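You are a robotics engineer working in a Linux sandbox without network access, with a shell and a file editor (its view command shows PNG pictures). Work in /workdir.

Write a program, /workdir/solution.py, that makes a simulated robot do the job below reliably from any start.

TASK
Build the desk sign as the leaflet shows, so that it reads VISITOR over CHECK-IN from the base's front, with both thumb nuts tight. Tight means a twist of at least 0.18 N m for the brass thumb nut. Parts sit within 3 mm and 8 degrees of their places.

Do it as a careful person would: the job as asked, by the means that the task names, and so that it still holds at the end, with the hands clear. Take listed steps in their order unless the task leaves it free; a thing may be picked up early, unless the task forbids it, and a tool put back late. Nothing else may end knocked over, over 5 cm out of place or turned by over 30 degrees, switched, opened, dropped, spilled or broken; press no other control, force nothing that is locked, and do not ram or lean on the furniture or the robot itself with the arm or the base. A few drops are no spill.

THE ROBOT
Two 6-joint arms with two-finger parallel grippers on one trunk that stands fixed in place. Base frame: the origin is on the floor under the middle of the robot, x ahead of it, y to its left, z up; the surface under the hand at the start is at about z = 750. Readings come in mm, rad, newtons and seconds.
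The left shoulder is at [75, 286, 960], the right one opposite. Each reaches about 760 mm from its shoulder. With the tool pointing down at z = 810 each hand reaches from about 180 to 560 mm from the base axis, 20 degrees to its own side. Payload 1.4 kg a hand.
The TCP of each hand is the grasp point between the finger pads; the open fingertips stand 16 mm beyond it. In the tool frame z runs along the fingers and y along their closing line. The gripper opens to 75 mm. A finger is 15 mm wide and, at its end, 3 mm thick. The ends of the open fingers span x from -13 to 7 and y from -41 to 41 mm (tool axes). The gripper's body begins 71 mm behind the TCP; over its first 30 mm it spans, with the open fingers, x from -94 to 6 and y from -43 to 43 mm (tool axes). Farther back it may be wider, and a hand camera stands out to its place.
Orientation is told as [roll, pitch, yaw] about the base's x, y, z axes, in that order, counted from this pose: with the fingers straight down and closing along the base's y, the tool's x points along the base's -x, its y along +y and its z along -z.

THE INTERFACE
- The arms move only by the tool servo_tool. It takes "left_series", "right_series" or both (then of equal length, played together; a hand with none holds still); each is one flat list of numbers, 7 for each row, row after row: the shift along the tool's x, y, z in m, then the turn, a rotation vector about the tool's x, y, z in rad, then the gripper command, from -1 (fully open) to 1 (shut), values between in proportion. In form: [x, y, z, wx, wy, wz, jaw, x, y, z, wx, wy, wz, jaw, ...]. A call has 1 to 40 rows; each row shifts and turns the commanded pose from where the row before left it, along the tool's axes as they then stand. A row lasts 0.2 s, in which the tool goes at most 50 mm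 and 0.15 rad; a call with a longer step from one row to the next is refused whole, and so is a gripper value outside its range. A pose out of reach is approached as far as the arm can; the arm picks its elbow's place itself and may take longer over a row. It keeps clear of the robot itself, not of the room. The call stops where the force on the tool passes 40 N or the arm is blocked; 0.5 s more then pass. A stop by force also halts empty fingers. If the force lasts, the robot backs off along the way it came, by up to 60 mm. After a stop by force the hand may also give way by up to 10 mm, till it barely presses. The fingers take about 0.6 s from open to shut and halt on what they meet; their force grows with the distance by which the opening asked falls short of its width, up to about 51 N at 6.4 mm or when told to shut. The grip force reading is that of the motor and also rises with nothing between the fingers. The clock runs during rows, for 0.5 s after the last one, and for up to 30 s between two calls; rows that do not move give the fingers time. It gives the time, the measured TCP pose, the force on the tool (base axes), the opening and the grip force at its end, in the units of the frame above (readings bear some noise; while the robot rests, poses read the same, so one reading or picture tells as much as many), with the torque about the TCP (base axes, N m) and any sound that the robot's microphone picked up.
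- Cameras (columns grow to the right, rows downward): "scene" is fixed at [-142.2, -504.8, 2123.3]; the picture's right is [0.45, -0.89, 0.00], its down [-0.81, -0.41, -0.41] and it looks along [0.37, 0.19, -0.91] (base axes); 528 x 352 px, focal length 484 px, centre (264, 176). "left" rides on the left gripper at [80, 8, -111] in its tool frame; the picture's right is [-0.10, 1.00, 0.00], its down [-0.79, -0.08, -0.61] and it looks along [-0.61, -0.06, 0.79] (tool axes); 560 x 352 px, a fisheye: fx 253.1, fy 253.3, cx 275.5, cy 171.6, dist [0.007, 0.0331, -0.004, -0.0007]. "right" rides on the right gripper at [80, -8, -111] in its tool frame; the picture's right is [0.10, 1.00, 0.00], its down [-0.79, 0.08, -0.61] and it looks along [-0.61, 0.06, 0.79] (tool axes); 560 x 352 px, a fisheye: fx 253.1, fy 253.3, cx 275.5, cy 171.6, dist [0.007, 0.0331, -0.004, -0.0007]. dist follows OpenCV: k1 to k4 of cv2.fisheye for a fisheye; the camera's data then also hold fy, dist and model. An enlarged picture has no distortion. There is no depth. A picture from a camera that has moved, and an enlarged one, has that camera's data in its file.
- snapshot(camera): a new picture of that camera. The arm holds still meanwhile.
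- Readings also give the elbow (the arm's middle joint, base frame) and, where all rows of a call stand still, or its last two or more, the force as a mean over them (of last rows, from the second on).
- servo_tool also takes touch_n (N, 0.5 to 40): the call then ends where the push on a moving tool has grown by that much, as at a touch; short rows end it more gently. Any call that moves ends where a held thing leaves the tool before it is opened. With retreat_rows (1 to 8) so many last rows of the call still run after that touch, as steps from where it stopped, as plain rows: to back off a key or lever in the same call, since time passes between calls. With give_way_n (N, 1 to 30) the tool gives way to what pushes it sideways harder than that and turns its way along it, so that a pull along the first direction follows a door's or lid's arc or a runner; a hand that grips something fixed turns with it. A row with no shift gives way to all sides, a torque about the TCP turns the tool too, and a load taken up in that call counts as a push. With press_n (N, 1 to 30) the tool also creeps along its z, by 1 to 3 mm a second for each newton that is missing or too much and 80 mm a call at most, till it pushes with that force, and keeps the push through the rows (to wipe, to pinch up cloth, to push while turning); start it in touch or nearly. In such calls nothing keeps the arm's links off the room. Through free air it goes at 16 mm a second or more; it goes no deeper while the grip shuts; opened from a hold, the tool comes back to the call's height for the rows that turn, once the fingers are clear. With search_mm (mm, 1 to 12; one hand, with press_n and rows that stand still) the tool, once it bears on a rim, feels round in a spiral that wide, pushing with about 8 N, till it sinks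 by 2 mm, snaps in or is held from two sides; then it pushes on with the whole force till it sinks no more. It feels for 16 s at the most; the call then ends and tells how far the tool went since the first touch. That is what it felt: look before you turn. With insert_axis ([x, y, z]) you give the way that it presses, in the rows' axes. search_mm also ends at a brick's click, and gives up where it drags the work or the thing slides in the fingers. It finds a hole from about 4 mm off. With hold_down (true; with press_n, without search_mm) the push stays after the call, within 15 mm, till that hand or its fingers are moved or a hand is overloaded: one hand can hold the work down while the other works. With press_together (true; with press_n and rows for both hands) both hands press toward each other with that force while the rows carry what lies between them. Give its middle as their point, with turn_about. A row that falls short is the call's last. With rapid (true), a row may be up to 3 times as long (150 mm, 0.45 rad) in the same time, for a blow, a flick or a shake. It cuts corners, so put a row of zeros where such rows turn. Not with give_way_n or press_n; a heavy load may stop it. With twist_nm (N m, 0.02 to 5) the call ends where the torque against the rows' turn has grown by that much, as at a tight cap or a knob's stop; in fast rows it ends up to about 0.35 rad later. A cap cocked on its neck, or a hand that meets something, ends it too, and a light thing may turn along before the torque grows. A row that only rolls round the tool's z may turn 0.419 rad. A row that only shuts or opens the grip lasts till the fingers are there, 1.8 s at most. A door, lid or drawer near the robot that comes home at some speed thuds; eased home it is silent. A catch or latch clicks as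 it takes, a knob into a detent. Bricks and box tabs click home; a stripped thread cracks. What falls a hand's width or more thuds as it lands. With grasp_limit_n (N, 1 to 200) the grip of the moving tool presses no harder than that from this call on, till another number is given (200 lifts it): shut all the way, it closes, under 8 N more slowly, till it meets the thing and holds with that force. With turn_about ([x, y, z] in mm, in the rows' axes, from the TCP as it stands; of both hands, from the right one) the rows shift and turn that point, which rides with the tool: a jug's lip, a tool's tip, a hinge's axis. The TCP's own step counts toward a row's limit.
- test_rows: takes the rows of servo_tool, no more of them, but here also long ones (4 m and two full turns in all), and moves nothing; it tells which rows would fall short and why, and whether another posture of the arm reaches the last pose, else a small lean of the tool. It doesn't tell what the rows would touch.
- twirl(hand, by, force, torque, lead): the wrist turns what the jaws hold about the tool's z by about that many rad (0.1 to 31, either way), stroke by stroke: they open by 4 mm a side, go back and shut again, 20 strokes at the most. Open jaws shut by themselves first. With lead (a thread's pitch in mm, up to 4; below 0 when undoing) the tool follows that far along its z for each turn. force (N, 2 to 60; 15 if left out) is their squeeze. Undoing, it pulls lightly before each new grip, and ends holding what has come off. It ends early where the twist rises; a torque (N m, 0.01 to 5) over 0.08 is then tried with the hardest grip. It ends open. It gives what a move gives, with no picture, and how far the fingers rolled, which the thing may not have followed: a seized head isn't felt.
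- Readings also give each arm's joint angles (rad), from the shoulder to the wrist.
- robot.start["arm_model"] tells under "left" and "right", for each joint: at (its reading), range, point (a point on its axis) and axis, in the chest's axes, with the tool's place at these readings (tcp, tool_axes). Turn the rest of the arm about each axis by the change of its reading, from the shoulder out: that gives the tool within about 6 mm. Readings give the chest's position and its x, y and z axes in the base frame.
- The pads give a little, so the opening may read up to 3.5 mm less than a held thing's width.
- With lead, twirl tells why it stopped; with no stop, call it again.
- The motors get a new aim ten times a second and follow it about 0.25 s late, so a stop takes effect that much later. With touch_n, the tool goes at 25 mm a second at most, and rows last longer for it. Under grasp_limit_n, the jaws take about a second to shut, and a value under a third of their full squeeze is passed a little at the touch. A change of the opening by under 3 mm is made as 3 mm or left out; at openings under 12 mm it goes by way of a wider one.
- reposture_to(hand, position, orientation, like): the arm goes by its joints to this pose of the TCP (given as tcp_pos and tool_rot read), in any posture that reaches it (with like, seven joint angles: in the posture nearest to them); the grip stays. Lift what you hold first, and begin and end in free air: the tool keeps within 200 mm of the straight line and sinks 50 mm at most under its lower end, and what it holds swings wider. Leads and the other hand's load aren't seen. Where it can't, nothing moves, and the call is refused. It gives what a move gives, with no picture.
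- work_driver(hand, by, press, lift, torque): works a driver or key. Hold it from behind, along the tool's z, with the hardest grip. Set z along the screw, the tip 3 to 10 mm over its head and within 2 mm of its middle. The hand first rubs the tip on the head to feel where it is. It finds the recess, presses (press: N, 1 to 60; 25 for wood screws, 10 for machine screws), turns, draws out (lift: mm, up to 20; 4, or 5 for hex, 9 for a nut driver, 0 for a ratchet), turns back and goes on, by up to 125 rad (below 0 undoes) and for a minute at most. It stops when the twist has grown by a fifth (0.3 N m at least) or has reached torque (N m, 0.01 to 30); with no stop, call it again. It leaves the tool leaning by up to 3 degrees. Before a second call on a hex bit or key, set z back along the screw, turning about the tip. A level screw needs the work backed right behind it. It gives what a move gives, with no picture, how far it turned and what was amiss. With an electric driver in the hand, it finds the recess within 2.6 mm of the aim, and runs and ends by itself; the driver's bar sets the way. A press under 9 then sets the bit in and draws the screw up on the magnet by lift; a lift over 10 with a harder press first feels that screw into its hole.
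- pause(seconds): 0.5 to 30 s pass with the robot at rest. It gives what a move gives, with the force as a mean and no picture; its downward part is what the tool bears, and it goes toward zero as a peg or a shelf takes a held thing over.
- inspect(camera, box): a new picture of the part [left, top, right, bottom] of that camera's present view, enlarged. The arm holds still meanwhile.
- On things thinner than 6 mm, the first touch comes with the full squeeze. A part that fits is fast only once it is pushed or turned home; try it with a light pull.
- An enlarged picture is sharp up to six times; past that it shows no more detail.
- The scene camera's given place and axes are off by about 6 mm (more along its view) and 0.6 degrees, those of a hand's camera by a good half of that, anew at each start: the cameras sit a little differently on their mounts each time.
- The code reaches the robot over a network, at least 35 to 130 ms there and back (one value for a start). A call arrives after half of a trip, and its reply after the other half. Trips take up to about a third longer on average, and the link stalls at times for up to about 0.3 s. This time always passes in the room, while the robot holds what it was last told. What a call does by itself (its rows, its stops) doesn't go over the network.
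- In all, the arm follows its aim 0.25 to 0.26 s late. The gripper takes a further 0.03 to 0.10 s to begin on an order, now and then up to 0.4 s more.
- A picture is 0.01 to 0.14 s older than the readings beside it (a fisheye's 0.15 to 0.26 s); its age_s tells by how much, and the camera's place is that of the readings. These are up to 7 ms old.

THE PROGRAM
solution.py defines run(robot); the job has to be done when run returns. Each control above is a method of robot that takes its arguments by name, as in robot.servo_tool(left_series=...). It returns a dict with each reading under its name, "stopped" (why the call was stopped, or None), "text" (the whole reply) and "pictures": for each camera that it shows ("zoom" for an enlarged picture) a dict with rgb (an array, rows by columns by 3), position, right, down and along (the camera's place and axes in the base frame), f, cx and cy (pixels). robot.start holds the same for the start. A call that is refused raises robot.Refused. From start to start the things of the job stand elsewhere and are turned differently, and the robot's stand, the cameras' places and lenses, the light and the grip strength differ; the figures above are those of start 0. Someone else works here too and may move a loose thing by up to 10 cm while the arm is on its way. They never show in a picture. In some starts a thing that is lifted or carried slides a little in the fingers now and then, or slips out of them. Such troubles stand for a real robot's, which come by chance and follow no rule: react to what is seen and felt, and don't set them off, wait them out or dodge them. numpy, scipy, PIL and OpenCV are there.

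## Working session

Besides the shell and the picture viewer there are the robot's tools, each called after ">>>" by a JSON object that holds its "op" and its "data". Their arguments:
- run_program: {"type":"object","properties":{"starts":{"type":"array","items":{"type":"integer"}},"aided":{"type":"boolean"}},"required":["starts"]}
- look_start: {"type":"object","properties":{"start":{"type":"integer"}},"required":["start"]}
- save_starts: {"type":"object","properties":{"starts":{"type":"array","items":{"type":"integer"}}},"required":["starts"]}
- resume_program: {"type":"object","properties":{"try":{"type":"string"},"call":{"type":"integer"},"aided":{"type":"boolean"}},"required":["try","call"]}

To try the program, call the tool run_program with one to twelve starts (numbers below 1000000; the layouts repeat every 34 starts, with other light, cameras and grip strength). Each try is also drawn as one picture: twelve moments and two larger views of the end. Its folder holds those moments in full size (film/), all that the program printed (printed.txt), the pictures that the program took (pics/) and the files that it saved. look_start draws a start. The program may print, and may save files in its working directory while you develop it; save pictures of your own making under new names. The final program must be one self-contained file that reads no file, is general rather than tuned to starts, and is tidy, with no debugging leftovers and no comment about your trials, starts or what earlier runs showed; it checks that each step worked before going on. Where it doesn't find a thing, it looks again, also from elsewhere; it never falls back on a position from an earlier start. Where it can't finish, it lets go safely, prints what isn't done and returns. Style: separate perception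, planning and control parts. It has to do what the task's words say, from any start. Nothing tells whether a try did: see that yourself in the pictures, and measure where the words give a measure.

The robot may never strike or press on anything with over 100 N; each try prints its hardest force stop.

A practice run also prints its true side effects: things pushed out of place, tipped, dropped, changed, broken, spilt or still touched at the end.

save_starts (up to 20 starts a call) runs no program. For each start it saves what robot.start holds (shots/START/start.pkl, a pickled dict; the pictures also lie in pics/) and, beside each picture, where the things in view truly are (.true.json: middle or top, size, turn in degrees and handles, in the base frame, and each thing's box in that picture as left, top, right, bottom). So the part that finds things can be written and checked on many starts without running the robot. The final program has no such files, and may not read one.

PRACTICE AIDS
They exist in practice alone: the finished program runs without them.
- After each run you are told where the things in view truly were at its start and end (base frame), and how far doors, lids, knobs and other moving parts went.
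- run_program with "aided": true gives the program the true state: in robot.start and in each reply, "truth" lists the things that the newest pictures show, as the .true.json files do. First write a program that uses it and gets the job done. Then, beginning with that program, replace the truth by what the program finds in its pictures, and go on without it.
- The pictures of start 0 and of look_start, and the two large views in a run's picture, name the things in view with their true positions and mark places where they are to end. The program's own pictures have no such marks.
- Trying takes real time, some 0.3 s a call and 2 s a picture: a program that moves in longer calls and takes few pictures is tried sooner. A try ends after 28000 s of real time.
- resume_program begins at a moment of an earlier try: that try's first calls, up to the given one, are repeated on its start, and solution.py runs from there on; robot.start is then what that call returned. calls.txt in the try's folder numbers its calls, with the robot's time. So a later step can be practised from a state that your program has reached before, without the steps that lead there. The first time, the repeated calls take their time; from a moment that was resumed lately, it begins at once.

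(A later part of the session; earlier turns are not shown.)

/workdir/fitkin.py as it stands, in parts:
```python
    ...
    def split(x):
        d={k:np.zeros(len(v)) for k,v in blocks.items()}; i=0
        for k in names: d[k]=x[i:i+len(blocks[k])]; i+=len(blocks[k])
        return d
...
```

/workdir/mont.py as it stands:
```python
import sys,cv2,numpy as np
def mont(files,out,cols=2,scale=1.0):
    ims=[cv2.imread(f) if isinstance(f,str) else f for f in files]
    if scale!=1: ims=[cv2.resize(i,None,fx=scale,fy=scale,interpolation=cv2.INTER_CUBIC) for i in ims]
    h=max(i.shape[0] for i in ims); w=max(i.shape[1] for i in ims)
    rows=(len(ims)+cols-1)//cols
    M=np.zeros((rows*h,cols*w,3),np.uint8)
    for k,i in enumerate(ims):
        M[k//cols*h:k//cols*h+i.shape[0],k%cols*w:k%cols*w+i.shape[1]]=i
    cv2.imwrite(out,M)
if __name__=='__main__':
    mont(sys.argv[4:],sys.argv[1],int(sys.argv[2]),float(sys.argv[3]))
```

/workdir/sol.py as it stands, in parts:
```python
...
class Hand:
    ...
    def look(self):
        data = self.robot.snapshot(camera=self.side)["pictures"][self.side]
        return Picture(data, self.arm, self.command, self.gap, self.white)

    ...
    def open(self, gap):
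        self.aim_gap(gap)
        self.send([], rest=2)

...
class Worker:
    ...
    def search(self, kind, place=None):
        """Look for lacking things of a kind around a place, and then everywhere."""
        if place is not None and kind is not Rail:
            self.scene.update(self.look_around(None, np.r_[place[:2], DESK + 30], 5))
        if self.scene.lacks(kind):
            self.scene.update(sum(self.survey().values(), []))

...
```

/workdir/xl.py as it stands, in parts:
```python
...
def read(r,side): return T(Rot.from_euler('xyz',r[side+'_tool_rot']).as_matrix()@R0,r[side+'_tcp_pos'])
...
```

```bash
cd /workdir && for s in 35 43 46 49 51 53 54; do echo "=== $s"; awk '/STEP start_nut/{f=1} f' runs/034_start$s/log.txt | grep -E "STEP|as_seen|TROUBLE" | cut -c1-110 | head -12; done; ls runs/034_start51/pics | tail -5; cat src/40_picture.py
```

```text
=== 35
 1899.7 #881 STEP start_nut (0.0, -152.0)
 1938.1 #898   as_seen fit 0.93 [ 0.1 -0.5  1.3 -0.8]
 1962.5 #908 STEP tighten_nut (0.0, -152.0)
 1969.8 #910   as_seen fit 0.79 [ 0.2 -0.6  1.  -0.5]
 2264.4 #1005   as_seen fit 0.92 [-0.1  0.2  1.5 -0. ]
 2264.4 #1005 STEP start_nut (0.0, 152.0)
 2335.2 #1038   as_seen fit 0.52 [-0.1 -0.3  0.1 -0.3]
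 2362.1 #1049 STEP tighten_nut (0.0, 152.0)
 2369.6 #1051 TROUBLE the sign is not seen where it should be Base@[ 409 -200  750] < as_seen find_tip run tig
 2369.6 #1051 STEP recover
 2450.8 #1100 STEP tighten_nut (0.0, 152.0)
 2459.8 #1102 TROUBLE the sign is not seen where it should be Base@[ 409 -199  750] < as_seen find_tip run tig
=== 43
 2112.2 #997 STEP start_nut (0.0, -152.0)
 2146.2 #1012   as_seen fit 0.85 [ 0.1  0.   0.7 -0.2]
 2167.5 #1020 STEP tighten_nut (0.0, -152.0)
 2175.1 #1022   as_seen fit 0.69 [ 0.1 -0.3  0.1 -0.3]
 2440.5 #1110   as_seen fit 0.89 [ 0.1 -0.2  1.2 -1.4]
 2440.5 #1110 STEP start_nut (0.0, 152.0)
 2481.5 #1126   as_seen fit 0.50 [-0.2 -0.3  0.6 -1.6]
 2510.3 #1138 STEP tighten_nut (0.0, 152.0)
 2517.8 #1140 TROUBLE the sign is not seen where it should be Base@[ 309 -199  750] < as_seen find_tip run tig
 2517.8 #1140 STEP recover
 2592.6 #1188 STEP tighten_nut (0.0, 152.0)
 2601.3 #1190 TROUBLE the sign is not seen where it should be Base@[ 309 -199  750] < as_seen find_tip run tig
=== 46
 1768.7 #859 STEP start_nut (0.0, -152.0)
 1799.3 #873   as_seen fit 0.70 [ 0.   0.2  0.5 -0.7]
 1826.6 #884 STEP tighten_nut (0.0, -152.0)
 1834.3 #886   as_seen fit 0.58 [ 0.2  0.2  0.9 -0.2]
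 2139.6 #986   as_seen fit 0.80 [ 0.2 -0.3  0.9 -0.9]
 2139.6 #986 STEP start_nut (0.0, 152.0)
 2174.8 #1001   as_seen fit 0.65 [ 0.5  1.4  0.  -0.4]
 2199.9 #1012 STEP tighten_nut (0.0, 152.0)
 2207.5 #1014 TROUBLE the sign is not seen where it should be Base@[ 310 -201  750] < as_seen find_tip run tig
 2207.5 #1014 STEP recover
 2290.3 #1063 STEP tighten_nut (0.0, 152.0)
 2299.1 #1065   as_seen fit 0.33 [-0.5  0.8  1.7 -0.3]
=== 49
 1703.2 #795 STEP start_nut (0.0, -152.0)
 1735.5 #809   as_seen fit 0.81 [ 0.   0.2  0.8 -0.8]
 1774.2 #824   as_seen fit 0.81 [-0.  -0.3  0.9 -0.9]
 1805.6 #835   as_seen fit 0.72 [-0.1  0.6  0.5 -0.5]
 1825.4 #842 STEP tighten_nut (0.0, -152.0)
 1833.0 #844   as_seen fit 0.69 [ 0.  -0.4  1.  -0.6]
 2104.1 #934   as_seen fit 0.81 [ 0.2 -1.7  0.8 -0.3]
 2104.1 #934 STEP start_nut (0.0, 152.0)
 2141.9 #950   as_seen fit 0.70 [-0.2  0.2  0.7 -0.9]
 2163.9 #958 STEP tighten_nut (0.0, 152.0)
 2171.4 #960 TROUBLE the sign is not seen where it should be Base@[ 309 -151  750] < as_seen find_tip run tigh
 2171.4 #960 STEP recover
=== 51
 1447.8 #688 STEP start_nut (0.0, -152.0)
 1479.5 #703   as_seen fit 0.82 [ 0.1 -0.4  1.1 -0.7]
 1503.4 #713 STEP tighten_nut (0.0, -152.0)
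 1510.9 #715   as_seen fit 0.74 [ 0.2 -0.2  1.5 -0.5]
 1777.8 #803   as_seen fit 0.96 [-0.2  2.5  0.6 -0.3]
 1777.8 #803 STEP start_nut (0.0, 152.0)
 1830.7 #825   as_seen fit 0.64 [-0.  -0.3  0.3 -0.1]
 1859.9 #837 STEP tighten_nut (0.0, 152.0)
 1867.4 #839 TROUBLE the sign is not seen where it should be Base@[ 359 -151  750] < as_seen find_tip run tigh
 1867.4 #839 STEP recover
 1947.6 #888 STEP tighten_nut (0.0, 152.0)
 1956.7 #890 TROUBLE the sign is not seen where it should be Base@[ 359 -150  750] < as_seen find_tip run tigh
=== 53
 1425.9 #687 STEP start_nut (0.0, -152.0)
 1456.7 #701   as_seen fit 0.78 [ 0.2 -1.1  0.6 -0.4]
 1477.0 #708 STEP tighten_nut (0.0, -152.0)
 1484.3 #710   as_seen fit 0.69 [ 0.1 -0.6  1.   0. ]
 1763.1 #799   as_seen fit 0.85 [-0.1 -0.6  0.7 -0.6]
 1763.1 #799 STEP start_nut (0.0, 152.0)
 1798.2 #816   as_seen fit 0.64 [0.3 0.7 2.1 0.5]
 1822.9 #826 STEP tighten_nut (0.0, 152.0)
 1830.4 #828 TROUBLE the sign is not seen where it should be Base@[ 310 -150  750] < as_seen find_tip run tigh
 1830.4 #828 STEP recover
 1911.2 #877 STEP tighten_nut (0.0, 152.0)
 1920.1 #879 TROUBLE the sign is not seen where it should be Base@[ 310 -149  750] < as_seen find_tip run tigh
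=== 54
 1421.0 #676 STEP start_nut (0.0, -152.0)
 1460.6 #693   as_seen fit 0.88 [ 0.2 -0.3  1.5 -0.4]
 1488.4 #705 STEP tighten_nut (0.0, -152.0)
 1495.8 #707   as_seen fit 0.65 [ 0.1 -0.5  1.6 -0.4]
 1775.7 #797   as_seen fit 0.85 [-0.1 -0.1  1.1 -1.6]
 1775.7 #797 STEP start_nut (0.0, 152.0)
 1992.3 #886 TROUBLE the sign is not seen where it should be Base@[ 359 -151  750] < as_seen find_tip run star
 1992.3 #886 STEP recover
 2081.8 #942 STEP start_nut (0.0, 152.0)
 2124.9 #959   as_seen fit 0.68 [ 0.3  0.4  0.1 -0.3]
 2149.7 #969 STEP tighten_nut (0.0, 152.0)
 2157.2 #971 TROUBLE the sign is not seen where it should be Base@[ 359 -150  750] < as_seen find_tip run tigh
995_right.png
997_right.json
997_right.png
999_right.json
999_right.png

# ======================================================================================
# Perception: pictures
# ======================================================================================

# For each cue: the weights of the log colours, the least level inside, the least step across the
# edge, the pixels by which the edge shows too far inward, and its roughness in mm.
CUES = np.array([(-1, 0, 1, 0.1, 0.15, 0.17, 0.12),
                 (1, 0, -1, 0.25, 0.18, 0.15, 0.12),
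                 (0, 1, -1, 0.15, 0.1, 0.17, 0.4),
                 (0.33, 0.33, 0.33, -9, 0.12, -0.25, 0.12),
                 (-0.33, -0.33, -0.33, -9, 0.3, 0, 0.12),
                 (-1, 0, 0, -9, 0.2, 0, 0.3),
                 (0, 0, 0, -9, 0.2, 0, 0.3),
                 (0, 0, 0, -9, 0.3, 0, 0.12)])
CUE_WEIGHTS, (CUE_LEVEL, CUE_CONTRAST, CUE_BIAS, CUE_ROUGHNESS) = CUES[:, :3], CUES[:, 3:].T

Sighting = namedtuple("Sighting", "picture thing points normals expected")


def camera_pose(data):
    u, _, vt = np.linalg.svd(np.array([data["right"], data["down"], data["along"]], float).T)
    return frame(u @ vt, data["position"])


def sample(image, pixels):
    """Values of an image at pixel places of any shape."""
    count = pixels.size // 2
    flat = np.resize(np.clip(pixels, -9, 9999).astype(np.float32), (count // 1000 + 1, 1000, 2))
    values = cv2.remap(image.astype(np.float32), flat, None, cv2.INTER_LINEAR)
    return values.reshape(-1, *image.shape[2:])[:count].reshape(pixels.shape[:-1] + image.shape[2:])


class Picture:
    """A picture of a hand camera, with the arm's state in which it was taken."""

    def __init__(self, data, arm, command, gap, white):
        self.rgb = np.asarray(data["rgb"], np.uint8)
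        self.arm, self.gap = arm, gap
        self.focal = np.array([data["f"], data.get("fy", data["f"])], float)
        self.centre = np.array([data["cx"], data["cy"]], float) - 0.5
        self.distortion = np.array(data["dist"]) if data.get("model") == "fisheye" else None
        self.joints = arm.backward(camera_pose(data) @ inverse(arm.mount))
        self.preload = preload_of(command, self.joints)
        self.white = white
        self.wobble = np.zeros(6)
        self.masks = {}
        self.response = None
        self.update()

    def update(self):
        self.pose = self.arm.true_camera(self.joints, self.preload) @ twist_frame(self.wobble)
        self.tool = self.pose @ inverse(self.arm.true_mount)
        self.eye = self.pose[:3, 3]

    def seen_from(self, joints):
        """The same lens in another posture, for working out what it would show."""
        view = copy.copy(self)
        view.joints, view.wobble = joints, np.zeros(6)
        view.update()
        return view

    def blind_to(self, things):
        """A copy in which nothing is seen where these small things show."""
        view, free = copy.copy(self), self.mask("open").copy()
        for thing in things:
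            grown = thing.corners + 4 * unit(thing.corners - thing.place)
            cv2.fillConvexPoly(free, cv2.convexHull(self.project(grown).round().astype(np.int32)), 0)
        view.masks = {**self.masks, "open": free}
        return view

    def _bent(self, angles):
        return angles * np.polyval(np.r_[self.distortion[::-1], 1], angles**2)

    def project(self, points):
        return self.pixels((points - self.eye) @ self.pose[:3, :3])

    def pixels(self, local):
        """Where points show that are given in the camera's axes."""
        if self.distortion is None:
            scale = 1 / np.maximum(local[..., 2], 1e-3)
        else:
            radius = np.maximum(np.hypot(local[..., 0], local[..., 1]), 1e-9)
            scale = self._bent(np.minimum(np.arctan2(radius, local[..., 2]), 1.6)) / radius
        return local[..., :2] * scale[..., None] * self.focal + self.centre

    def rays(self, pixels):
        """Unit sight lines in the camera's axes."""
        plane = (pixels - self.centre) / self.focal
        if self.distortion is None:
            return unit(np.concatenate([plane, np.ones_like(plane[..., :1])], -1))
        radius = np.linalg.norm(plane, axis=-1, keepdims=True)
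        table = np.linspace(0, 1.5, 600)
        angle = np.interp(radius, self._bent(table), table)
        return np.concatenate([unit(plane) * np.sin(angle), np.cos(angle)], -1)

    def on_level(self, pixels, height):
        """Where the sight lines of these pixels come down to a height."""
        rays = self.rays(pixels) @ self.pose[:3, :3].T
        return self.eye + rays * (height - self.eye[2]) / np.minimum(rays[..., 2:], -1e-3)

    def in_frame(self, pixels, border=3):
        inside = np.all((pixels >= border) & (pixels < np.array(self.rgb.shape[1::-1]) - border), -1)
        if self.distortion is not None:
            inside &= np.linalg.norm(pixels - self.centre, axis=-1) < 284 - border
        return inside

    def behind_gripper(self, points, margin):
        eye = self.arm.true_mount[:3, 3]
        local = transform(inverse(self.tool), points)
        return np.any([s.hides(eye, local, margin) for s in gripper_solids(round(self.gap))], 0)

    def logs(self):
        """Logarithms of the colours; the desk is neutral."""
        return np.log(cv2.GaussianBlur(self.rgb.astype(np.float32), (0, 0), 0.7) + 6) - self.white

    def mask(self, name):
        if name not in self.masks:
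            self.masks[name] = getattr(self, "_mask_" + name)().astype(np.uint8)
        return self.masks[name]

    def _mask_open(self):
        height, width = self.rgb.shape[:2]
        pixels = np.stack(np.meshgrid(np.arange(1.5, width, 4), np.arange(1.5, height, 4)), -1)
        far = transform(self.pose, 500 * self.rays(pixels))
        free = self.in_frame(pixels, 1) & ~self.behind_gripper(far, 3.0)
        return cv2.resize(free.astype(np.uint8), (width, height), interpolation=cv2.INTER_NEAREST)

    def _mask_blue(self):
        blue = (self.logs() @ CUE_WEIGHTS[BLUE] > 0.21).astype(np.uint8)
        disc = cv2.getStructuringElement(cv2.MORPH_ELLIPSE, (int(self.focal[0] / 80) * 2 + 1,) * 2)
        return ndimage.binary_fill_holes(cv2.morphologyEx(blue, cv2.MORPH_CLOSE, disc))

    def _mask_brass(self):
        red, green, blue = np.moveaxis(self.logs(), 2, 0)
        return (green - blue > 0.6) & (green - blue > 1.3 * (red - green))

    def _mask_wood(self):
        return (self.logs() @ CUE_WEIGHTS[WARM] > 0.27) & (self.mask("brass") == 0)

    def shows(self, name, points):
        """Whether the points are in view, and whether they have that colour there."""
        return self.shows_at(name, self.project(points))

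    def shows_at(self, name, pixels):
        pixels = np.rint(pixels).astype(int)
        column = np.clip(pixels[..., 0], 0, self.rgb.shape[1] - 1)
        row = np.clip(pixels[..., 1], 0, self.rgb.shape[0] - 1)
        seen = (column == pixels[..., 0]) & (row == pixels[..., 1])
        seen &= self.mask("open")[row, column] > 0
        return seen, seen & (self.mask(name)[row, column] > 0)

    def hidden(self, points, things, margin=0.5):
        hidden = np.zeros(points.shape[:-1], bool)
        for thing in things:
            back = inverse(thing.pose)
            eye, local = transform(back, self.eye), transform(back, points)
            near = np.linalg.norm(np.cross(unit(local - eye), eye), axis=-1) < thing.radius + 2
            if near.any():
                for solid in thing.solids:
                    hidden[near] |= solid.hides(eye, local[near], margin)
        return hidden

    def sight(self, thing, reach, others=()):
        """Find the thing's edges within `reach` mm of where they are expected."""
        edges = thing.outline(transform(inverse(thing.pose), self.eye))
        points = transform(thing.pose, edges.points)
        pixels = self.project(points)
        keep = self.in_frame(pixels, 5)
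        if keep.any() and thing.solids:
            keep[keep] = ~(self.behind_gripper(points[keep], 1.0)
                           | self.hidden(points[keep], [thing], -0.4)
                           | self.hidden(points[keep], [o for o in others if o is not thing]))
        edges, points, pixels = Edges(*(c[keep] for c in edges)), points[keep], pixels[keep]
        if not keep.any():
            return Sighting(self, thing, points, points, 0)
        axes = thing.pose[:3, :3].T
        along = unit(self.project(points + 0.1 * edges.along @ axes) - pixels)
        across = along[:, ::-1] * [1, -1]
        inner = self.project(points + 0.1 * edges.inward @ axes) - pixels
        across *= np.where((inner * across).sum(1) < 0, -1, 1)[:, None]
        distance = np.linalg.norm(points - self.eye, axis=1)
        window = np.clip(reach * self.focal[0] / distance, 1.5, 40)
        offset, found = self._search(pixels, across, window, edges.cue)
        pixels = pixels + (offset - CUE_BIAS[edges.cue])[:, None] * across
        normals = unit(np.cross(self.rays(pixels), self.rays(pixels + along)))
        normals /= np.hypot(0.4 / self.focal[0], CUE_ROUGHNESS[edges.cue] / distance)[:, None]
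        return Sighting(self, thing, edges.points[found], normals[found], len(points))

    def _search(self, pixels, across, window, cue):
        """The step of the right kind along each search line, to a fraction of a pixel."""
        steps = np.arange(-np.ceil(window.max()) - 3, np.ceil(window.max()) + 3.1, 0.5)
        lines = pixels[:, None] + steps[:, None] * across[:, None]
        along = across[:, None, ::-1] * [1, -1]
        strips = sample(self.rgb, np.stack([lines - along, lines, lines + along]))
        colours = strips.mean(0)
        askew = np.linalg.norm(ndimage.gaussian_filter1d(strips[2] - strips[0], 1.6, axis=1), axis=2) / 4
        slope = np.linalg.norm(ndimage.gaussian_filter1d(colours, 1.6, axis=1, order=1), axis=2)
        logs = ndimage.gaussian_filter1d(np.log(colours + 6) - self.white, 1.0, axis=1)
        inner, outer, cue = np.roll(logs, -3, 1), np.roll(logs, 3, 1), cue[:, None]
        contrast = np.where(cue >= RIDGE, np.linalg.norm(inner - outer, axis=2),
                            ((inner - outer) * CUE_WEIGHTS[cue]).sum(2))
        good = (slope >= np.roll(slope, 1, 1)) & (slope > np.roll(slope, -1, 1)) & (slope > 1.0)
        good &= (contrast > CUE_CONTRAST[cue]) & ((inner * CUE_WEIGHTS[cue]).sum(2) > CUE_LEVEL[cue])
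        good &= (cue < RIDGE) | (askew < 0.5 * slope)
        if BLUE in cue:
            good &= (cue != BLUE) | (np.roll(sample(self.mask("blue"), lines), 5, 1) < 0.5)
        good &= (np.abs(steps) <= window[:, None]) & self.in_frame(lines, 2)
        score = good * np.sqrt(slope) * contrast * np.exp(-(steps / window[:, None])**2)
        best, rows = np.clip(score.argmax(1), 1, len(steps) - 2), np.arange(len(pixels))
        before, peak, after = (slope[rows, best + k] for k in (-1, 0, 1))
        fraction = (before - after) / np.minimum(2 * (before - 2 * peak + after), -1e-6)
        return steps[best] + 0.5 * np.clip(fraction, -1, 1), good[rows, best]


def balance_white(pictures):
    """The colour cast of one camera, from the bright grey surfaces below it."""
    casts = []
    for picture in pictures:
        logs = picture.logs()[10:130, 150:410].reshape(-1, 3) + picture.white
        logs = logs[logs.mean(1) > np.median(logs.mean(1))]
        casts.append(np.median(logs - logs[:, 1:2], axis=0))
    return np.median(casts, axis=0).astype(np.float32)
```

```bash
cd /workdir && cat src/45_adjust.py; cat dm.py rd.py
```

```text
# ======================================================================================
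# Perception: fitting arms and things to what is seen
# ======================================================================================

# How far a picture's pose may be off: in the survey to which the arm is fitted, and elsewhere.
WOBBLE, UNSURE = np.r_[[0.08 * DEG] * 3, [0.35] * 3], np.r_[[0.3 * DEG] * 3, [0.6] * 3]
FREE = np.r_[[30 * DEG] * 3, [30.0] * 3]
LEVEL = np.r_[1e-5, 1e-5, 30 * DEG, 30.0, 30.0, 10.0]
ON_LEVEL = np.r_[LEVEL[:5], 1e-3]
UPRIGHT = np.r_[0.3 * DEG, 0.3 * DEG, 30 * DEG, 30.0, 30.0, 3.0]
SPOT_HEIGHT, SPOT_SPREAD = DESK + 28, 6.0


def spread_along(pose, spread):
    """A spread that is given in a pose's own axes."""
    return np.kron(np.eye(2), pose[:3, :3]) * spread


def misfit(sighting):
    """Errors of a sighting, and how they change with the camera's and the thing's twist."""
    picture, thing = sighting.picture, sighting.thing
    world = transform(thing.pose, sighting.points)
    local = (world - picture.eye) @ picture.pose[:3, :3]
    normals = sighting.normals / np.linalg.norm(local, axis=1, keepdims=True)
    turned = normals @ picture.pose[:3, :3].T
    return ((normals * local).sum(1), -np.c_[np.cross(local, normals), normals],
            np.c_[np.cross(world - thing.place, turned), turned])


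def agreement(sightings):
    """About the share of the expected edge points that were found where they belong."""
    good = sum(np.exp(-(misfit(s)[0] / 3)**2).sum() for s in sightings if len(s.points))
    return good / max(sum(s.expected for s in sightings), 20)


def adjust(sightings, loose, arms=(), wobble=WOBBLE, rounds=4, tolerance=1.5):
    """Robust least squares over arm errors, single pictures' poses and things' poses.

    `loose` maps each thing that may move to its expected pose and the spread about it: six
    numbers for the base's axes, or a matrix whose columns are the twists of one spread.
    """
    loose = {thing: (pose, np.diag(spread) if spread.ndim == 1 else spread)
             for thing, (pose, spread) in loose.items()}
    sightings = [s for s in sightings if len(s.points)]
    pictures = [] if wobble is None else list(dict.fromkeys(s.picture for s in sightings))
    columns, size = {}, 0
    for key, count in [*((a, len(Arm.SPREAD)) for a in arms), *((k, 6) for k in [*pictures, *loose])]:
        columns[key] = np.arange(size, size + count)
        size += count
    for _ in range(rounds):
        matrix, gradient = np.eye(size), np.zeros(size)
        for arm in arms:
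            gradient[columns[arm]] = (arm.errors - Arm.TYPICAL) / Arm.SPREAD
        for picture in pictures:
            gradient[columns[picture]] = picture.wobble / wobble
        for thing, (expected, spread) in loose.items():
            gradient[columns[thing]] = np.linalg.solve(spread, difference(expected, thing.pose))
        for sighting in sightings:
            picture, thing = sighting.picture, sighting.thing
            errors, by_camera, by_thing = misfit(sighting)
            blocks = []
            if isinstance(thing, Fingertips):
                blocks.append((columns[picture.arm][Arm.MOUNT], by_camera * Arm.SPREAD[Arm.MOUNT]))
            else:
                if picture in columns:
                    blocks.append((columns[picture], by_camera * wobble))
                if picture.arm in columns:
                    if picture.response is None:
                        picture.response = picture.arm.camera_response(picture.joints, picture.preload)
                    blocks.append((columns[picture.arm], by_camera @ picture.response))
                if thing in loose:
                    blocks.append((columns[thing], by_thing @ loose[thing][1]))
            if not blocks:
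                continue
            index = np.concatenate([b[0] for b in blocks])
            slopes = np.concatenate([b[1] for b in blocks], axis=1)
            weighted = slopes.T / (1 + (errors / tolerance)**2)
            matrix[np.ix_(index, index)] += weighted @ slopes
            gradient[index] += weighted @ errors
        step = -np.linalg.solve(matrix, gradient)
        for arm in arms:
            arm.assume(arm.errors + step[columns[arm]] * Arm.SPREAD)
        for picture in pictures:
            picture.wobble = picture.wobble + step[columns[picture]] * wobble
            picture.update()
        for thing, (_, spread) in loose.items():
            thing.pose = nudged(thing.pose, spread @ step[columns[thing]])


def refine(thing, pictures, others, reaches, spread=FREE, far=520.0, wobble=None):
    """Fit a thing's pose to its edges in pictures whose poses stay; gives the agreement."""
    pictures = [copy.copy(p) for p in pictures if np.linalg.norm(p.eye - thing.place) < far]
    expected, sightings = thing.pose, []
    for reach in reaches:
        sightings = [p.sight(thing, reach, others) for p in pictures]
        adjust(sightings, {thing: (expected, spread)}, wobble=wobble, rounds=3, tolerance=max(1.5, reach))
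    return agreement(sightings)


def sight_fingers(arm, pictures):
    """Fit the camera's mount to the fingers, which stay dark while all else changes."""
    picture = copy.copy(pictures[0])
    picture.rgb = np.sort([p.rgb for p in pictures], axis=0)[-2]
    for reach in (9, 5, 2.5, 1.5):
        sighting = picture.sight(Fingertips(picture), reach)
        adjust([sighting], {}, [arm], tolerance=max(1.5, 2 * reach))
    for other in pictures:
        other.update()
    return sighting


def tile_spots(picture):
    """Middles of the blue patches that have a tile's size, as pixels."""
    count, labels, stats, middles = cv2.connectedComponentsWithStats(picture.mask("blue"))
    cut = np.bincount(labels[picture.mask("open") == 0], minlength=count) > 0
    distance = np.linalg.norm(picture.on_level(middles, SPOT_HEIGHT) - picture.eye, axis=1)
    area = stats[:, cv2.CC_STAT_AREA] * (distance / picture.focal[0])**2
    return middles[~cut & (distance < 520) & (area > 250) & (area < 2200)]


def align_roughly(arm, pictures):
    """Fit an arm's errors so that the tiles fall on the same spots in all its pictures."""
    spots = [tile_spots(p) for p in pictures]
    owner = np.concatenate([np.full(len(s), i) for i, s in enumerate(spots)])
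    responses = [p.pose[:3, :3] @ arm.camera_response(p.joints, p.preload).reshape(2, 3, -1)
                 for p in pictures]
    free = np.ones(len(Arm.SPREAD), bool)
    free[Arm.MOUNT] = False
    rise = np.zeros(len(owner))
    for width in (22, 18, 15, 12, 10, 8, 6, 5, 4, 4, 3, 3):
        places, slopes, leans = [], [], []
        for picture, pixels, (turn, move) in zip(pictures, spots, responses):
            rays = picture.on_level(pixels, SPOT_HEIGHT) - picture.eye
            motion = move + np.cross(turn.T, rays[:, None]).transpose(0, 2, 1)
            motion -= (rays / rays[:, 2:])[:, :, None] * motion[:, 2:]
            places.append((picture.eye + rays)[:, :2])
            slopes.append(motion[:, :2] * free)
            leans.append(SPOT_SPREAD * rays[:, :2] / rays[:, 2:])
        places, slopes, leans = map(np.concatenate, (places, slopes, leans))
        lifted = places + leans * rise[:, None]
        first, second = cKDTree(lifted).query_pairs(3 * width, output_type="ndarray").T
        weights = np.exp(-((lifted[first] - lifted[second])**2).sum(1) / (2 * width**2))
        weights *= owner[first] != owner[second]
        links = coo_matrix((weights > 0.3, (first, second)), (len(owner),) * 2).toarray()
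        count, group = connected_components(links, directed=False)
        slopes = np.concatenate([slopes, leans[:, :, None] * np.eye(count)[group][:, None]], axis=2)
        slopes = slopes[first] - slopes[second]
        weighted = (slopes * weights[:, None, None] / (3 * width**2)).reshape(-1, slopes.shape[2]).T
        matrix = np.eye(len(weighted)) + weighted @ slopes.reshape(-1, len(weighted))
        gradient = np.r_[free * (arm.errors - Arm.TYPICAL) / Arm.SPREAD, np.zeros(count)]
        step = -np.linalg.solve(matrix, gradient + weighted @ (places[first] - places[second]).ravel())
        arm.assume(arm.errors + step[:len(free)] * Arm.SPREAD)
        rise = step[len(free):][group]
        for picture in pictures:
            picture.update()
import sys,glob,cv2,numpy as np
from mont import mont
d=sys.argv[1]; ims=[]
for pat in sys.argv[3:]:
    for f in sorted(glob.glob(f'runs/{d}/d{pat}*.jpg')):
        im=cv2.imread(f); w=1400//int(sys.argv[2]); ims.append(cv2.resize(im,(w,int(w*im.shape[0]/im.shape[1])),interpolation=cv2.INTER_AREA))
h=max(i.shape[0] for i in ims); ims=[np.pad(i,((0,h-i.shape[0]),(0,0),(0,0))) for i in ims]
mont(ims,'v/a.png',int(sys.argv[2]))
from off import *
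import glob
import sol as S
exec(open("/workdir/compat.py").read())
class U(pickle.Unpickler):
    def find_class(s,m,n): return getattr(sol,n) if hasattr(sol,n) and m in('sol','__main__','solution') else super().find_class(m,n)
    def persistent_load(s,n): return getattr(sol,n)
def sload(s):
    return U(open(sorted(glob.glob(f'runs/*_start{s}/survey*.pkl'))[-1],'rb')).load()
def tletter(s,place):
    T=[t for t in truth(s%34) if 'tile' in t['name']]; t=min(T,key=lambda t:np.linalg.norm(place-t['centre']))
    if np.linalg.norm(place-t['centre'])>18: return None,None
    return ('-' if 'dash' in t['name'] else t['name'].split()[1].upper()),t
if __name__=='__main__':
    ims=[]
    for s in map(int,sys.argv[1:]):
        D=sload(s); sc=D['scene']
        for t,pose,p in D['reads']:
            seen=Tile(pose); f=refine(seen,[p],sc.things(t),(4,2),np.r_[[1*DEG]*3,2.,2.,1.]); v,d=face_view(p,seen.pose,sc.things(t))
            im=np.zeros((200,130,3),'u1')
            if v is not None:
                sco=sorted((cv2.matchTemplate(np.rot90(v,2*tu).copy(),glyph(l),cv2.TM_CCOEFF_NORMED).max(),l,tu) for l in STROKES for tu in range(1+(l not in SAME_UPSIDE_DOWN)))
                w=cv2.resize(np.clip(v*220/np.percentile(v,99),0,255).astype('u1'),None,fx=2,fy=2); im[:w.shape[0],:w.shape[1]]=w[...,None]
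                cv2.putText(im,f'{sco[-1][1]}{sco[-1][0]:.2f} {sco[-2][1]}{sco[-2][0]:.2f}',(0,170),0,.45,(0,255,255)); cv2.putText(im,f'{tletter(s,t.place)[0]} d{d:.1f} m{marking(v):.2f}',(0,190),0,.45,(0,255,255))
            else: cv2.putText(im,f'{tletter(s,t.place)[0]} none',(0,190),0,.45,(0,255,255))
            ims.append(im)
    mont(ims,'v/a.png',11)
```

```bash
cd /workdir && cat src/30_shapes.py
```

```text
# ======================================================================================
# Models: the things of the job and the gripper
# ======================================================================================
# Every part's x points away from the reader, its y to the reader's left and its z up.

DESK = 750.0
TILE = np.array([12.0, 30.0, 48.0])
SLOT_SIZE, SLOT_PITCH, SLOT_DEPTH = (13.2, 31.2), 34.0, 7.0
LOWER_ROW, UPPER_ROW = "CHECK-IN", "VISITOR"
HALF_LENGTH, POST_Y = 168.0, 152.0
PLATE_TOP, BASE_TOP = 6.0, 22.0
POST_STEPS = ((8.5, 63.5), (6.0, 119.5), (3.0, 143.5))
POST_TIP = POST_STEPS[-1][1]
NUT_HEAD, NUT_COLLAR, NUT_SEAT = (12.7, -3.0, 8.0), (9.5, -8.0, -3.0), 137.5
TRAY_TOP, TRAY_FLOOR, CRADLE_TOP = 11.0, 5.0, 14.0

# What tells the inner side of an edge from the outer one; from RIDGE on any change will do.
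BLUE, WARM, BRASS, BRIGHT, DARK, DIM, RIDGE, BORE = range(8)
Edges = namedtuple("Edges", "points along inward cue")


def join_edges(parts):
    parts = [Edges(np.zeros((0, 3)), np.zeros((0, 3)), np.zeros((0, 3)), np.zeros(0, int)), *parts]
    return Edges(*(np.concatenate(column) for column in zip(*parts)))


def line_edge(start, end, inward, cue, step=3.0, trim=1.5):
    start, end = np.array(start, float), np.array(end, float)
    length = np.linalg.norm(end - start)
    along = (end - start) / length
    count = max(2, int(length / step))
    points = start + np.linspace(trim, length - trim, count)[:, None] * along
    return Edges(points, np.tile(along, (count, 1)), np.tile(inward, (count, 1)) * 1.0,
                 np.full(count, cue))


def ring_edge(radius, height, centre, cue, outside=False, count=16):
    points = circle(radius, height, count, centre)
    radial = circle(1, 0, count)
    return Edges(points, np.cross(UP, radial), radial if outside else -radial, np.full(count, cue))


def box_outline(eye, low, high, cue, step, bevel=0.0, pinched=None):
    """The edges of a box that bound it as seen from the eye. If it is pinched along an axis, all
    edges in view that run from finger to finger count, and the more."""
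    bounds, axes, parts = np.array([low, high], float), np.eye(3), []
    facing = np.array([eye < bounds[0], eye > bounds[1]])
    for a, b, c in ((0, 1, 2), (0, 2, 1), (1, 2, 0)):
        for i, j in itertools.product((0, 1), (0, 1)):
            faces = int(facing[i, a]) + facing[j, b]
            if faces == 1 or (faces == 2 and c == pinched):
                inward = (1 - 2 * i) * axes[a] + (1 - 2 * j) * axes[b]
                corner = bounds[i, a] * axes[a] + bounds[j, b] * axes[b] + bevel * inward
                style = (DIM if faces == 1 else RIDGE, np.ptp(bounds[:, c]) / 20) if c == pinched else (cue, step)
                parts.append(line_edge(*corner + bounds[:, c, None] * axes[c], inward, *style))
    return parts


def cylinder_outline(eye, radius, bottom, top, centre, cue, step=3.0):
    offset = eye[:2] - centre
    if np.linalg.norm(offset) < radius + 3:
        return []
    parts = []
    for side in (-1, 1):
        angle = heading(offset) + side * np.arccos(radius / np.linalg.norm(offset))
        radial = np.array([np.cos(angle), np.sin(angle), 0])
        foot = np.r_[centre, 0] + radius * radial
        parts.append(line_edge(foot + bottom * UP, foot + top * UP, -radial, cue, step))
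    return parts


def slot_y(index, count):
    return ((count - 1) / 2 - index) * SLOT_PITCH


def slot_rims(count, height):
    x, y = np.array(SLOT_SIZE) / 2
    parts = []
    for middle in slot_y(np.arange(count), count):
        for s in (-1, 1):
            parts.append(line_edge((s * x, middle - y, height), (s * x, middle + y, height),
                                   (s, 0, 0), BRIGHT, 5.0, 3.0))
            parts.append(line_edge((-x, middle + s * y, height), (x, middle + s * y, height),
                                   (0, s, 0), BRIGHT, 3.0, 2.5))
    return parts


class Thing:
    """A rigid part: its pose, its convex pieces and the edges by which it is seen."""

    solids, pinched = (), None
    slack = (0.5 * DEG, 0.5)  # how far it may be off square and off the middle between the pads
    steadiness = 0.016  # the agreement that it takes to believe in a slide, per mm or degree

    def __init__(self, pose):
        self.pose = pose

    @property
    def bulk(self):
        """The pieces that a hand keeps clear of."""
        return self.solids

    @property
    def corners(self):
        return transform(self.pose, np.concatenate([solid.corners for solid in self.solids]))

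    @property
    def place(self):
        return self.pose[:3, 3]

    def distance(self, points):
        local = transform(inverse(self.pose), points)
        return np.min([solid.distance(local) for solid in self.solids], axis=0)


class Tile(Thing):
    """Its origin is its middle; the letter is on the face toward -x."""

    solids = (Solid.box(-TILE / 2, TILE / 2),)
    radius, colour, name = 30.0, "blue", "a tile"
    core = box_corners((-2, -9, -17), (2, 9, 17))
    letter, slack = None, (0.05 * DEG, 0.15)

    @property
    def aliases(self):
        """Turns that leave it looking the same, as far as is known."""
        same = self.letter is None or self.letter in SAME_UPSIDE_DOWN
        return [np.eye(4), *[frame(rot_x(np.pi))] * same]

    def pose_like(self, other):
        """Of the poses in which it fills the same room, the one most like another."""
        poses = [self.pose @ np.diag([x, y, x * y, 1]) for x in (1, -1) for y in (1, -1)]
        return max(poses, key=lambda pose: np.trace(pose[:3, :3].T @ other[:3, :3]))

    def outline(self, eye):
        return join_edges(box_outline(eye, -TILE / 2, TILE / 2, BLUE, 3.0, 0.25, self.pinched))


class Nut(Thing):
    """Its origin is its middle; z runs from the collar to the knurled head."""

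    solids = (Solid.cylinder(*NUT_HEAD), Solid.cylinder(*NUT_COLLAR))
    radius, colour, name = 16.0, "brass", "a thumb nut"
    core = circle(8, 3, 8)
    aliases = [frame(rot_z(angle * DEG)) for angle in range(0, 360, 15)]

    def pose_like(self, other):
        """Its pose with its y level, so that the fingers can close along it."""
        axis = self.pose[:3, 2]
        level = unit(np.cross(UP, axis)) if abs(axis[2]) < 0.9999 else other[:3, 1] * (1, 1, 0)
        return frame(np.c_[np.cross(unit(level), axis), unit(level), axis], self.place)

    def outline(self, eye):
        parts = []
        for radius, bottom, top in (NUT_HEAD, NUT_COLLAR):
            parts += cylinder_outline(eye, radius, bottom, top, (0, 0), BRASS, 2.0)
            for height, up in ((bottom, -1), (top, 1)):
                ring = ring_edge(radius, height, (0, 0), BRASS, count=32)
                bounds = ((eye[2] - height) * up > 0) != (((ring.points - eye) * ring.inward).sum(1) > 0)
                ring = ring._replace(inward=ring.inward - up * UP)
                parts.append(Edges(*(column[bounds] for column in ring)))
        edges = join_edges(parts)
        beyond = eye + 2 * (edges.points - 0.5 * edges.inward - eye)
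        bounds = ~np.any([solid.hides(eye, beyond) for solid in self.solids], axis=0)
        bores = [ring_edge(3.1, height, (0, 0), BORE, count=24)
                 for height in (NUT_HEAD[2], NUT_COLLAR[1]) if unit(eye - height * UP)[2] * np.sign(height) > 0.25]
        return join_edges([Edges(*(column[bounds] for column in edges)), *bores])


class Tray(Thing):
    """A flat block with a grid of slots and the peg for a nut."""

    solids = (Solid.box((-100, -85, 0), (100, 85, TRAY_TOP)),
              *(Solid.cylinder(2.5, TRAY_TOP, TRAY_TOP + 9, (-75, y)) for y in (-52, 0)))
    slots = [(x, y) for x in (75, 0) for y in (-52, 0, 52)] + [(-75, 52)]
    radius = 135.0


class Cradle(Thing):
    """A plate with two bars, across which the rails lie side by side."""

    solids = (Solid.box((-52, -98, 0), (52, 98, 4)),
              *(Solid.box((-52, y - 8, 0), (52, y + 8, CRADLE_TOP)) for y in (-90, 90)))
    radius = 115.0


class Leaflet(Thing):
    """A leaning board; its origin is the middle of its foot."""

    face = frame(rot_y(30 * DEG))
    solids = (Solid(np.r_[transform(face, box_corners((0, -212, 0), (6, 212, 308))),
                          box_corners((0, -212, 0), (170, 212, 0))]),)
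    radius = 380.0
    plan_middle, plan_half = np.array([0, -100, 51.0]), np.array([0, 92.4, 22.4])

    def outline(self, eye):
        """The edges of the sign's dark plan, which is printed at the lower right."""
        ways = np.array([(0, -1, -1), (0, 1, -1), (0, 1, 1), (0, -1, 1)])
        corners = transform(self.face, self.plan_middle + ways * self.plan_half)
        return join_edges([line_edge(a, b, corners.mean(0) - (a + b) / 2, DARK, 5.0)
                           for a, b in zip(corners, np.roll(corners, 1, 0))])


class Stand(Thing):
    """The slab on which the robot's arms stand; it reaches over the desk's edge."""

    bounds = ((-100, -435, 800), (160, 435, 860))
    solids = (Solid.box(*bounds), Solid.cylinder(60, 860, 1010, (60, -300)),
              Solid.cylinder(60, 860, 1010, (60, 300)))
    radius = 1200.0

    def outline(self, eye):
        edges = join_edges(box_outline(eye, *self.bounds, DARK, 15.0))
        return Edges(*(column[edges.points[:, 0] > 90] for column in edges))


class Base(Thing):
    """Its origin is on the desk, under the middle of the row of slots."""

    radius = 230.0
    posts = [(0.0, -POST_Y), (0.0, POST_Y)]
    strip = ((-20, -HALF_LENGTH, PLATE_TOP), (20, HALF_LENGTH, BASE_TOP))
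    solids = (Solid.box(*strip), Solid.box((-45, -172, 0), (45, 172, PLATE_TOP)),
              *(Solid.cylinder(radius, BASE_TOP, top, post)
                for post in posts for radius, top in POST_STEPS))
    bulk = (*solids, *(Solid.cylinder(6, BASE_TOP, POST_TIP, post) for post in posts))
    row, height = LOWER_ROW, BASE_TOP
    rims = slot_rims(len(row), height)

    def outline(self, eye):
        parts = box_outline(eye, *self.strip, WARM, 8.0) + self.rims
        for post in self.posts:
            bottom = BASE_TOP
            for radius, top in POST_STEPS:
                parts += cylinder_outline(eye, radius, bottom, top - 1, post, WARM)
                bottom = top
        return join_edges(parts)


class Rail(Thing):
    """Its origin is the middle of its underside."""

    radius, colour, row, steadiness = 170.0, "wood", UPPER_ROW, 0.004
    core = np.c_[np.tile((-9, 9), 12), np.linspace(-160, 160, 24), np.full(24, 9)]
    aliases = [np.eye(4), frame(rot_z(np.pi))]

    def __init__(self, pose, slotted):
        super().__init__(pose)
        self.slotted, self.name = slotted, "the slotted rail" if slotted else "the top rail"
        self.seat = POST_STEPS[0 if slotted else 1][1]
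        self.height, self.hole = (14.0, 6.65) if slotted else (10.0, 3.75)
        self.bounds = ((-14, -HALF_LENGTH, 0), (14, HALF_LENGTH, self.height))
        self.solids = (Solid.box(*self.bounds),)
        self.rims = [ring_edge(self.hole, self.height, post, BRIGHT, True) for post in Base.posts]
        if slotted:
            self.rims += slot_rims(len(self.row), self.height)

    def outline(self, eye):
        return join_edges(box_outline(eye, *self.bounds, WARM, 8.0) + self.rims)


class Fingertips(Thing):
    """The open fingers as their own camera sees them; they tell how it is mounted."""

    def __init__(self, picture):
        self.picture = picture

    @property
    def pose(self):
        return self.picture.tool

    def outline(self, eye):
        parts = []
        for s in (-1, 1):
            parts += [line_edge((6.9, s * 40.15, 12), (7, s * 43.65, -8), (0, -s, 0), DARK, 2, 0),
                      line_edge((7, s * 46.8, -18), (7, s * 57.7, -44), (0, -s, 0), DARK, 2.8, 0),
                      line_edge((-14.2, s * 37.5, 6), (-30.2, s * 37.5, -18), (0, s, 0), DARK, 2.8, 0),
                      line_edge((5.9, s * 38.5, 16), (5.9, s * 39.3, 16), (0, 0, -1), DARK, 0.25, 0)]
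        return join_edges(parts)


FINGER_SECTIONS = ((16, -8, 3), (-10, -26, 6.5), (-48, -58, 22), (-60, -94, 23))


@functools.lru_cache(maxsize=None)
def gripper_solids(gap):
    """The fingers and the body, in the tool's frame."""
    def slab(z, back, thickness, side):
        return [(x, side * (gap / 2 + t), z) for x in (back, 7) for t in (0, thickness)]

    fingers = [Solid(slab(*lower, side) + slab(*upper, side))
               for side in (-1, 1) for lower, upper in zip(FINGER_SECTIONS, FINGER_SECTIONS[1:])]
    width = max(43, gap / 2 + 23)
    return fingers + [Solid.box((-94, -width, -101), (7, width, -60)),
                      Solid.cylinder(32, -200, -101, (-44, 0))]


def arc(centre, radii, start, end):
    angles = np.linspace(start, end, 24) * DEG
    return list(np.c_[np.cos(angles), np.sin(angles)] * radii + centre)


STROKES = {
    "-": [[(-5, 0), (5, 0)]],
    "C": [arc((1, 0), (8.3, 11.7), 35, 325)],
    "E": [[(7, 11.5), (-6.5, 11.5), (-6.5, -11.5), (7, -11.5)], [(-6.5, 0), (4.5, 0)]],
    "H": [[(-7.3, 11.5), (-7.3, -11.5)], [(7.3, 11.5), (7.3, -11.5)], [(-7.3, 0), (7.3, 0)]],
    "I": [[(0, 11.5), (0, -11.5)]],
    "K": [[(-6.5, 11.5), (-6.5, -11.5)], [(7.3, 11.5), (-6.5, -2)], [(-2, 2), (7.5, -11.5)]],
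    "N": [[(-7.3, -11.5), (-7.3, 11.5), (7.3, -11.5), (7.3, 11.5)]],
    "O": [arc((0, 0), (8.3, 11.7), 0, 360)],
    "R": [[(-6, -11.5), (-6, 11.5), *arc((1, 5.7), 5.8, 90, -90), (-6, 0)], [(0, 0), (7, -11.5)]],
    "S": [arc((0, 5.8), (6.5, 5.8), 25, 270) + arc((0, -5.8), (6.5, 5.8), 90, -155)],
    "T": [[(-8, 11.5), (8, 11.5)], [(0, 11.5), (0, -11.5)]],
    "V": [[(-8.3, 11.5), (0, -11.5), (8.3, 11.5)]],
}
SAME_UPSIDE_DOWN = "-HINOS"
```

```bash
cd /workdir && sed -n '838,840p' runs/034_start51/calls.txt | cut -c1-200; ls runs/034_start51/pics | grep -E '^(83[0-9]|84[0-2]|71[3-6])_' | grep png; python - <<'E'
import cv2,glob,numpy as np
from mont import mont
ims=[]
for s,cs in ((51,(715,839)),(53,(710,828)),(46,(1014,1065))):
    for c in cs:
        f=glob.glob(f'runs/034_start{s}/pics/{c}_*.png'); 
        if f: im=cv2.imread(f[0]); ims.append(cv2.resize(im,(440,440)))
mont(ims,'v/a.png',3)
E
```

```text
838 1867.4 s servo_tool
839 1867.4 s inspect
840 1868.2 s servo_toolTraceback (most recent call last):
  File "<stdin>", line 8, in <module>
  File "/workdir/mont.py", line 5, in mont
    h=max(i.shape[0] for i in ims); w=max(i.shape[1] for i in ims)
ValueError: max() iterable argument is empty
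```

```bash
cd /workdir && ls runs/034_start51/pics | grep png | sort -n | sed -n '1,3p;150,175p'; python - <<'E'
import json,glob
for f in sorted(glob.glob('runs/034_start51/pics/*.json'))[:1]: print(f, open(f).read()[:600])
E
```

```text
000_left.png
000_right.png
000_scene.png
705_right.png
712_right.png
720_right.png
731_right.png
744_zoom.png
746_zoom.png
748_zoom.png
750_zoom.png
752_zoom.png
754_zoom.png
761_zoom.png
774_zoom.png
865_zoom.png
867_zoom.png
869_zoom.png
871_zoom.png
873_zoom.png
875_zoom.png
877_zoom.png
887_zoom.png
902_zoom.png
908_left.png
910_left.png
912_left.png
914_left.png
916_left.png
runs/034_start51/pics/000_left.json {"position": [210.5, 171.5, 1112.8], "right": [0.1061, 0.9944, 0.0085], "down": [0.7762, -0.0882, 0.6244], "along": [0.6216, -0.0597, -0.7812], "f": 253.1, "cx": 275.5, "cy": 171.6, "fy": 253.3, "dist": [0.007, 0.0331, -0.004, -0.0007], "model": "fisheye", "age_s": 0.21}
```

```bash
cd /workdir && cat > pc.py <<'E'
# pc.py RUN_startS cols call...  : the program's own pictures by call number
import sys,glob,re,cv2,numpy as np
from mont import mont
def picfile(d,call):
    calls=[l.split() for l in open(f'runs/{d}/calls.txt') if l[0].isdigit()]
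    shots=[int(c[0]) for c in calls if c[3] in('inspect','snapshot')]
    fs=sorted((int(re.search(r'/(\d+)_',f).group(1)),f) for f in glob.glob(f'runs/{d}/pics/*.png'))
    fs=[f for n,f in fs if n>0]
    k=min(range(len(shots)),key=lambda i:abs(shots[i]-call))
    return fs[k][1] if len(fs)==len(shots) else (len(fs),len(shots))
if __name__=='__main__':
    cols=int(sys.argv[1]); ims=[]
    for a in sys.argv[2:]:
        d,cs=a.split(':')
        for c in cs.split(','):
            f=picfile(d,int(c)); print(a,c,f); im=cv2.imread(f); w=1400//cols
            im=cv2.resize((255*(im/255.)**.8).astype('u1'),(w,int(w*im.shape[0]/im.shape[1]))); cv2.putText(im,f'{d} {c}',(3,12),0,.45,(0,255,255)); ims.append(im)
    mont(ims,'v/a.png',cols)
E
python pc.py 3 034_start51:715,839 034_start53:710,828 034_start46:1014,1065
```

```text
034_start51:715,839 715 (331, 328)Traceback (most recent call last):
  File "/workdir/pc.py", line 16, in <module>
    f=picfile(d,int(c)); print(a,c,f); im=cv2.imread(f); w=1400//cols
                                          ~~~~~~~~~~^^^
cv2.error: OpenCV(4.12.0) :-1: error: (-5:Bad argument) in function 'imread'
> Overload resolution failed:
>  - Expected 'filename' to be a str or path-like object
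>  - Expected 'filename' to be a str or path-like object
>  - Expected 'filename' to be a str or path-like object
```

```bash
cd /workdir && ls runs/034_start51/pics | grep png | sort -n | sed -n '1,8p' ; ls runs/034_start51/pics | grep png | sort -n | tail -3; head -12 runs/034_start51/calls.txt; tail -4 runs/034_start51/calls.txt; awk '{print $4}' runs/034_start51/calls.txt | sort | uniq -c
```

```text
000_left.png
000_right.png
000_scene.png
004_left.png
006_left.png
009_left.png
011_left.png
014_left.png
1260_right.png
1262_right.png
1264_zoom.png
1 3.0 s servo_tool
2 7.0 s servo_tool
3 7.0 s snapshot
4 9.6 s servo_tool
5 9.6 s snapshot
6 12.2 s servo_tool
7 12.2 s snapshot
8 15.2 s servo_tool
9 15.3 s snapshot
10 18.7 s servo_tool
11 18.7 s snapshot
12 21.3 s servo_tool
1196 2497.0 s inspect
1197 2504.2 s servo_tool
1198 2506.0 s servo_tool
1199 2507.8 s servo_tool
    120 inspect
    871 servo_tool
    208 snapshot
```

```bash
cd /workdir && python - <<'E'
import glob,re
d='034_start51'
fs=sorted((int(re.search(r'/(\d+)_',f).group(1)),f) for f in glob.glob(f'runs/{d}/pics/*.png'))
from collections import Counter
print([k for k,v in Counter(n for n,f in fs).items() if v>1], [f for n,f in fs if 'scene' in f])
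calls=[l.split() for l in open(f'runs/{d}/calls.txt') if l[0].isdigit()]
shots=[int(c[0]) for c in calls if c[3] in('inspect','snapshot')]
print([n-c for (n,f),c in zip(fs[3:],shots)][::12])
E
```

```text
[34] ['runs/034_start51/pics/000_scene.png']
[31, 6, -16, -36, -107, -181, -240, -312, -343, -426, -494, -563, -611, -669, -813, -838, -866, -891, -919, -944, -972, -997, -1025, -1050, -1078, -1103, -1131, -1156]
```

```bash
cd /workdir && sed -i "s#re.search(r'/(\\\\d+)_',f)#re.search(r'pics/(\\\\d+)_',f)#" pc.py && grep -n "pics/(" pc.py && python pc.py 3 034_start51:715,839 034_start53:710,828 034_start46:1014,1065
```

```text
7:    fs=sorted((int(re.search(r'pics/(\d+)_',f).group(1)),f) for f in glob.glob(f'runs/{d}/pics/*.png'))
034_start51:715,839 715 u[ WARN:0@0.028] global loadsave.cpp:275 findDecoder imread_('u'): can't open/read file: check file path/integrity
Traceback (most recent call last):
  File "/workdir/pc.py", line 17, in <module>
    im=cv2.resize((255*(im/255.)**.8).astype('u1'),(w,int(w*im.shape[0]/im.shape[1]))); cv2.putText(im,f'{d} {c}',(3,12),0,.45,(0,255,255)); ims.append(im)
                        ~~^~~~~
TypeError: unsupported operand type(s) for /: 'NoneType' and 'float'
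```

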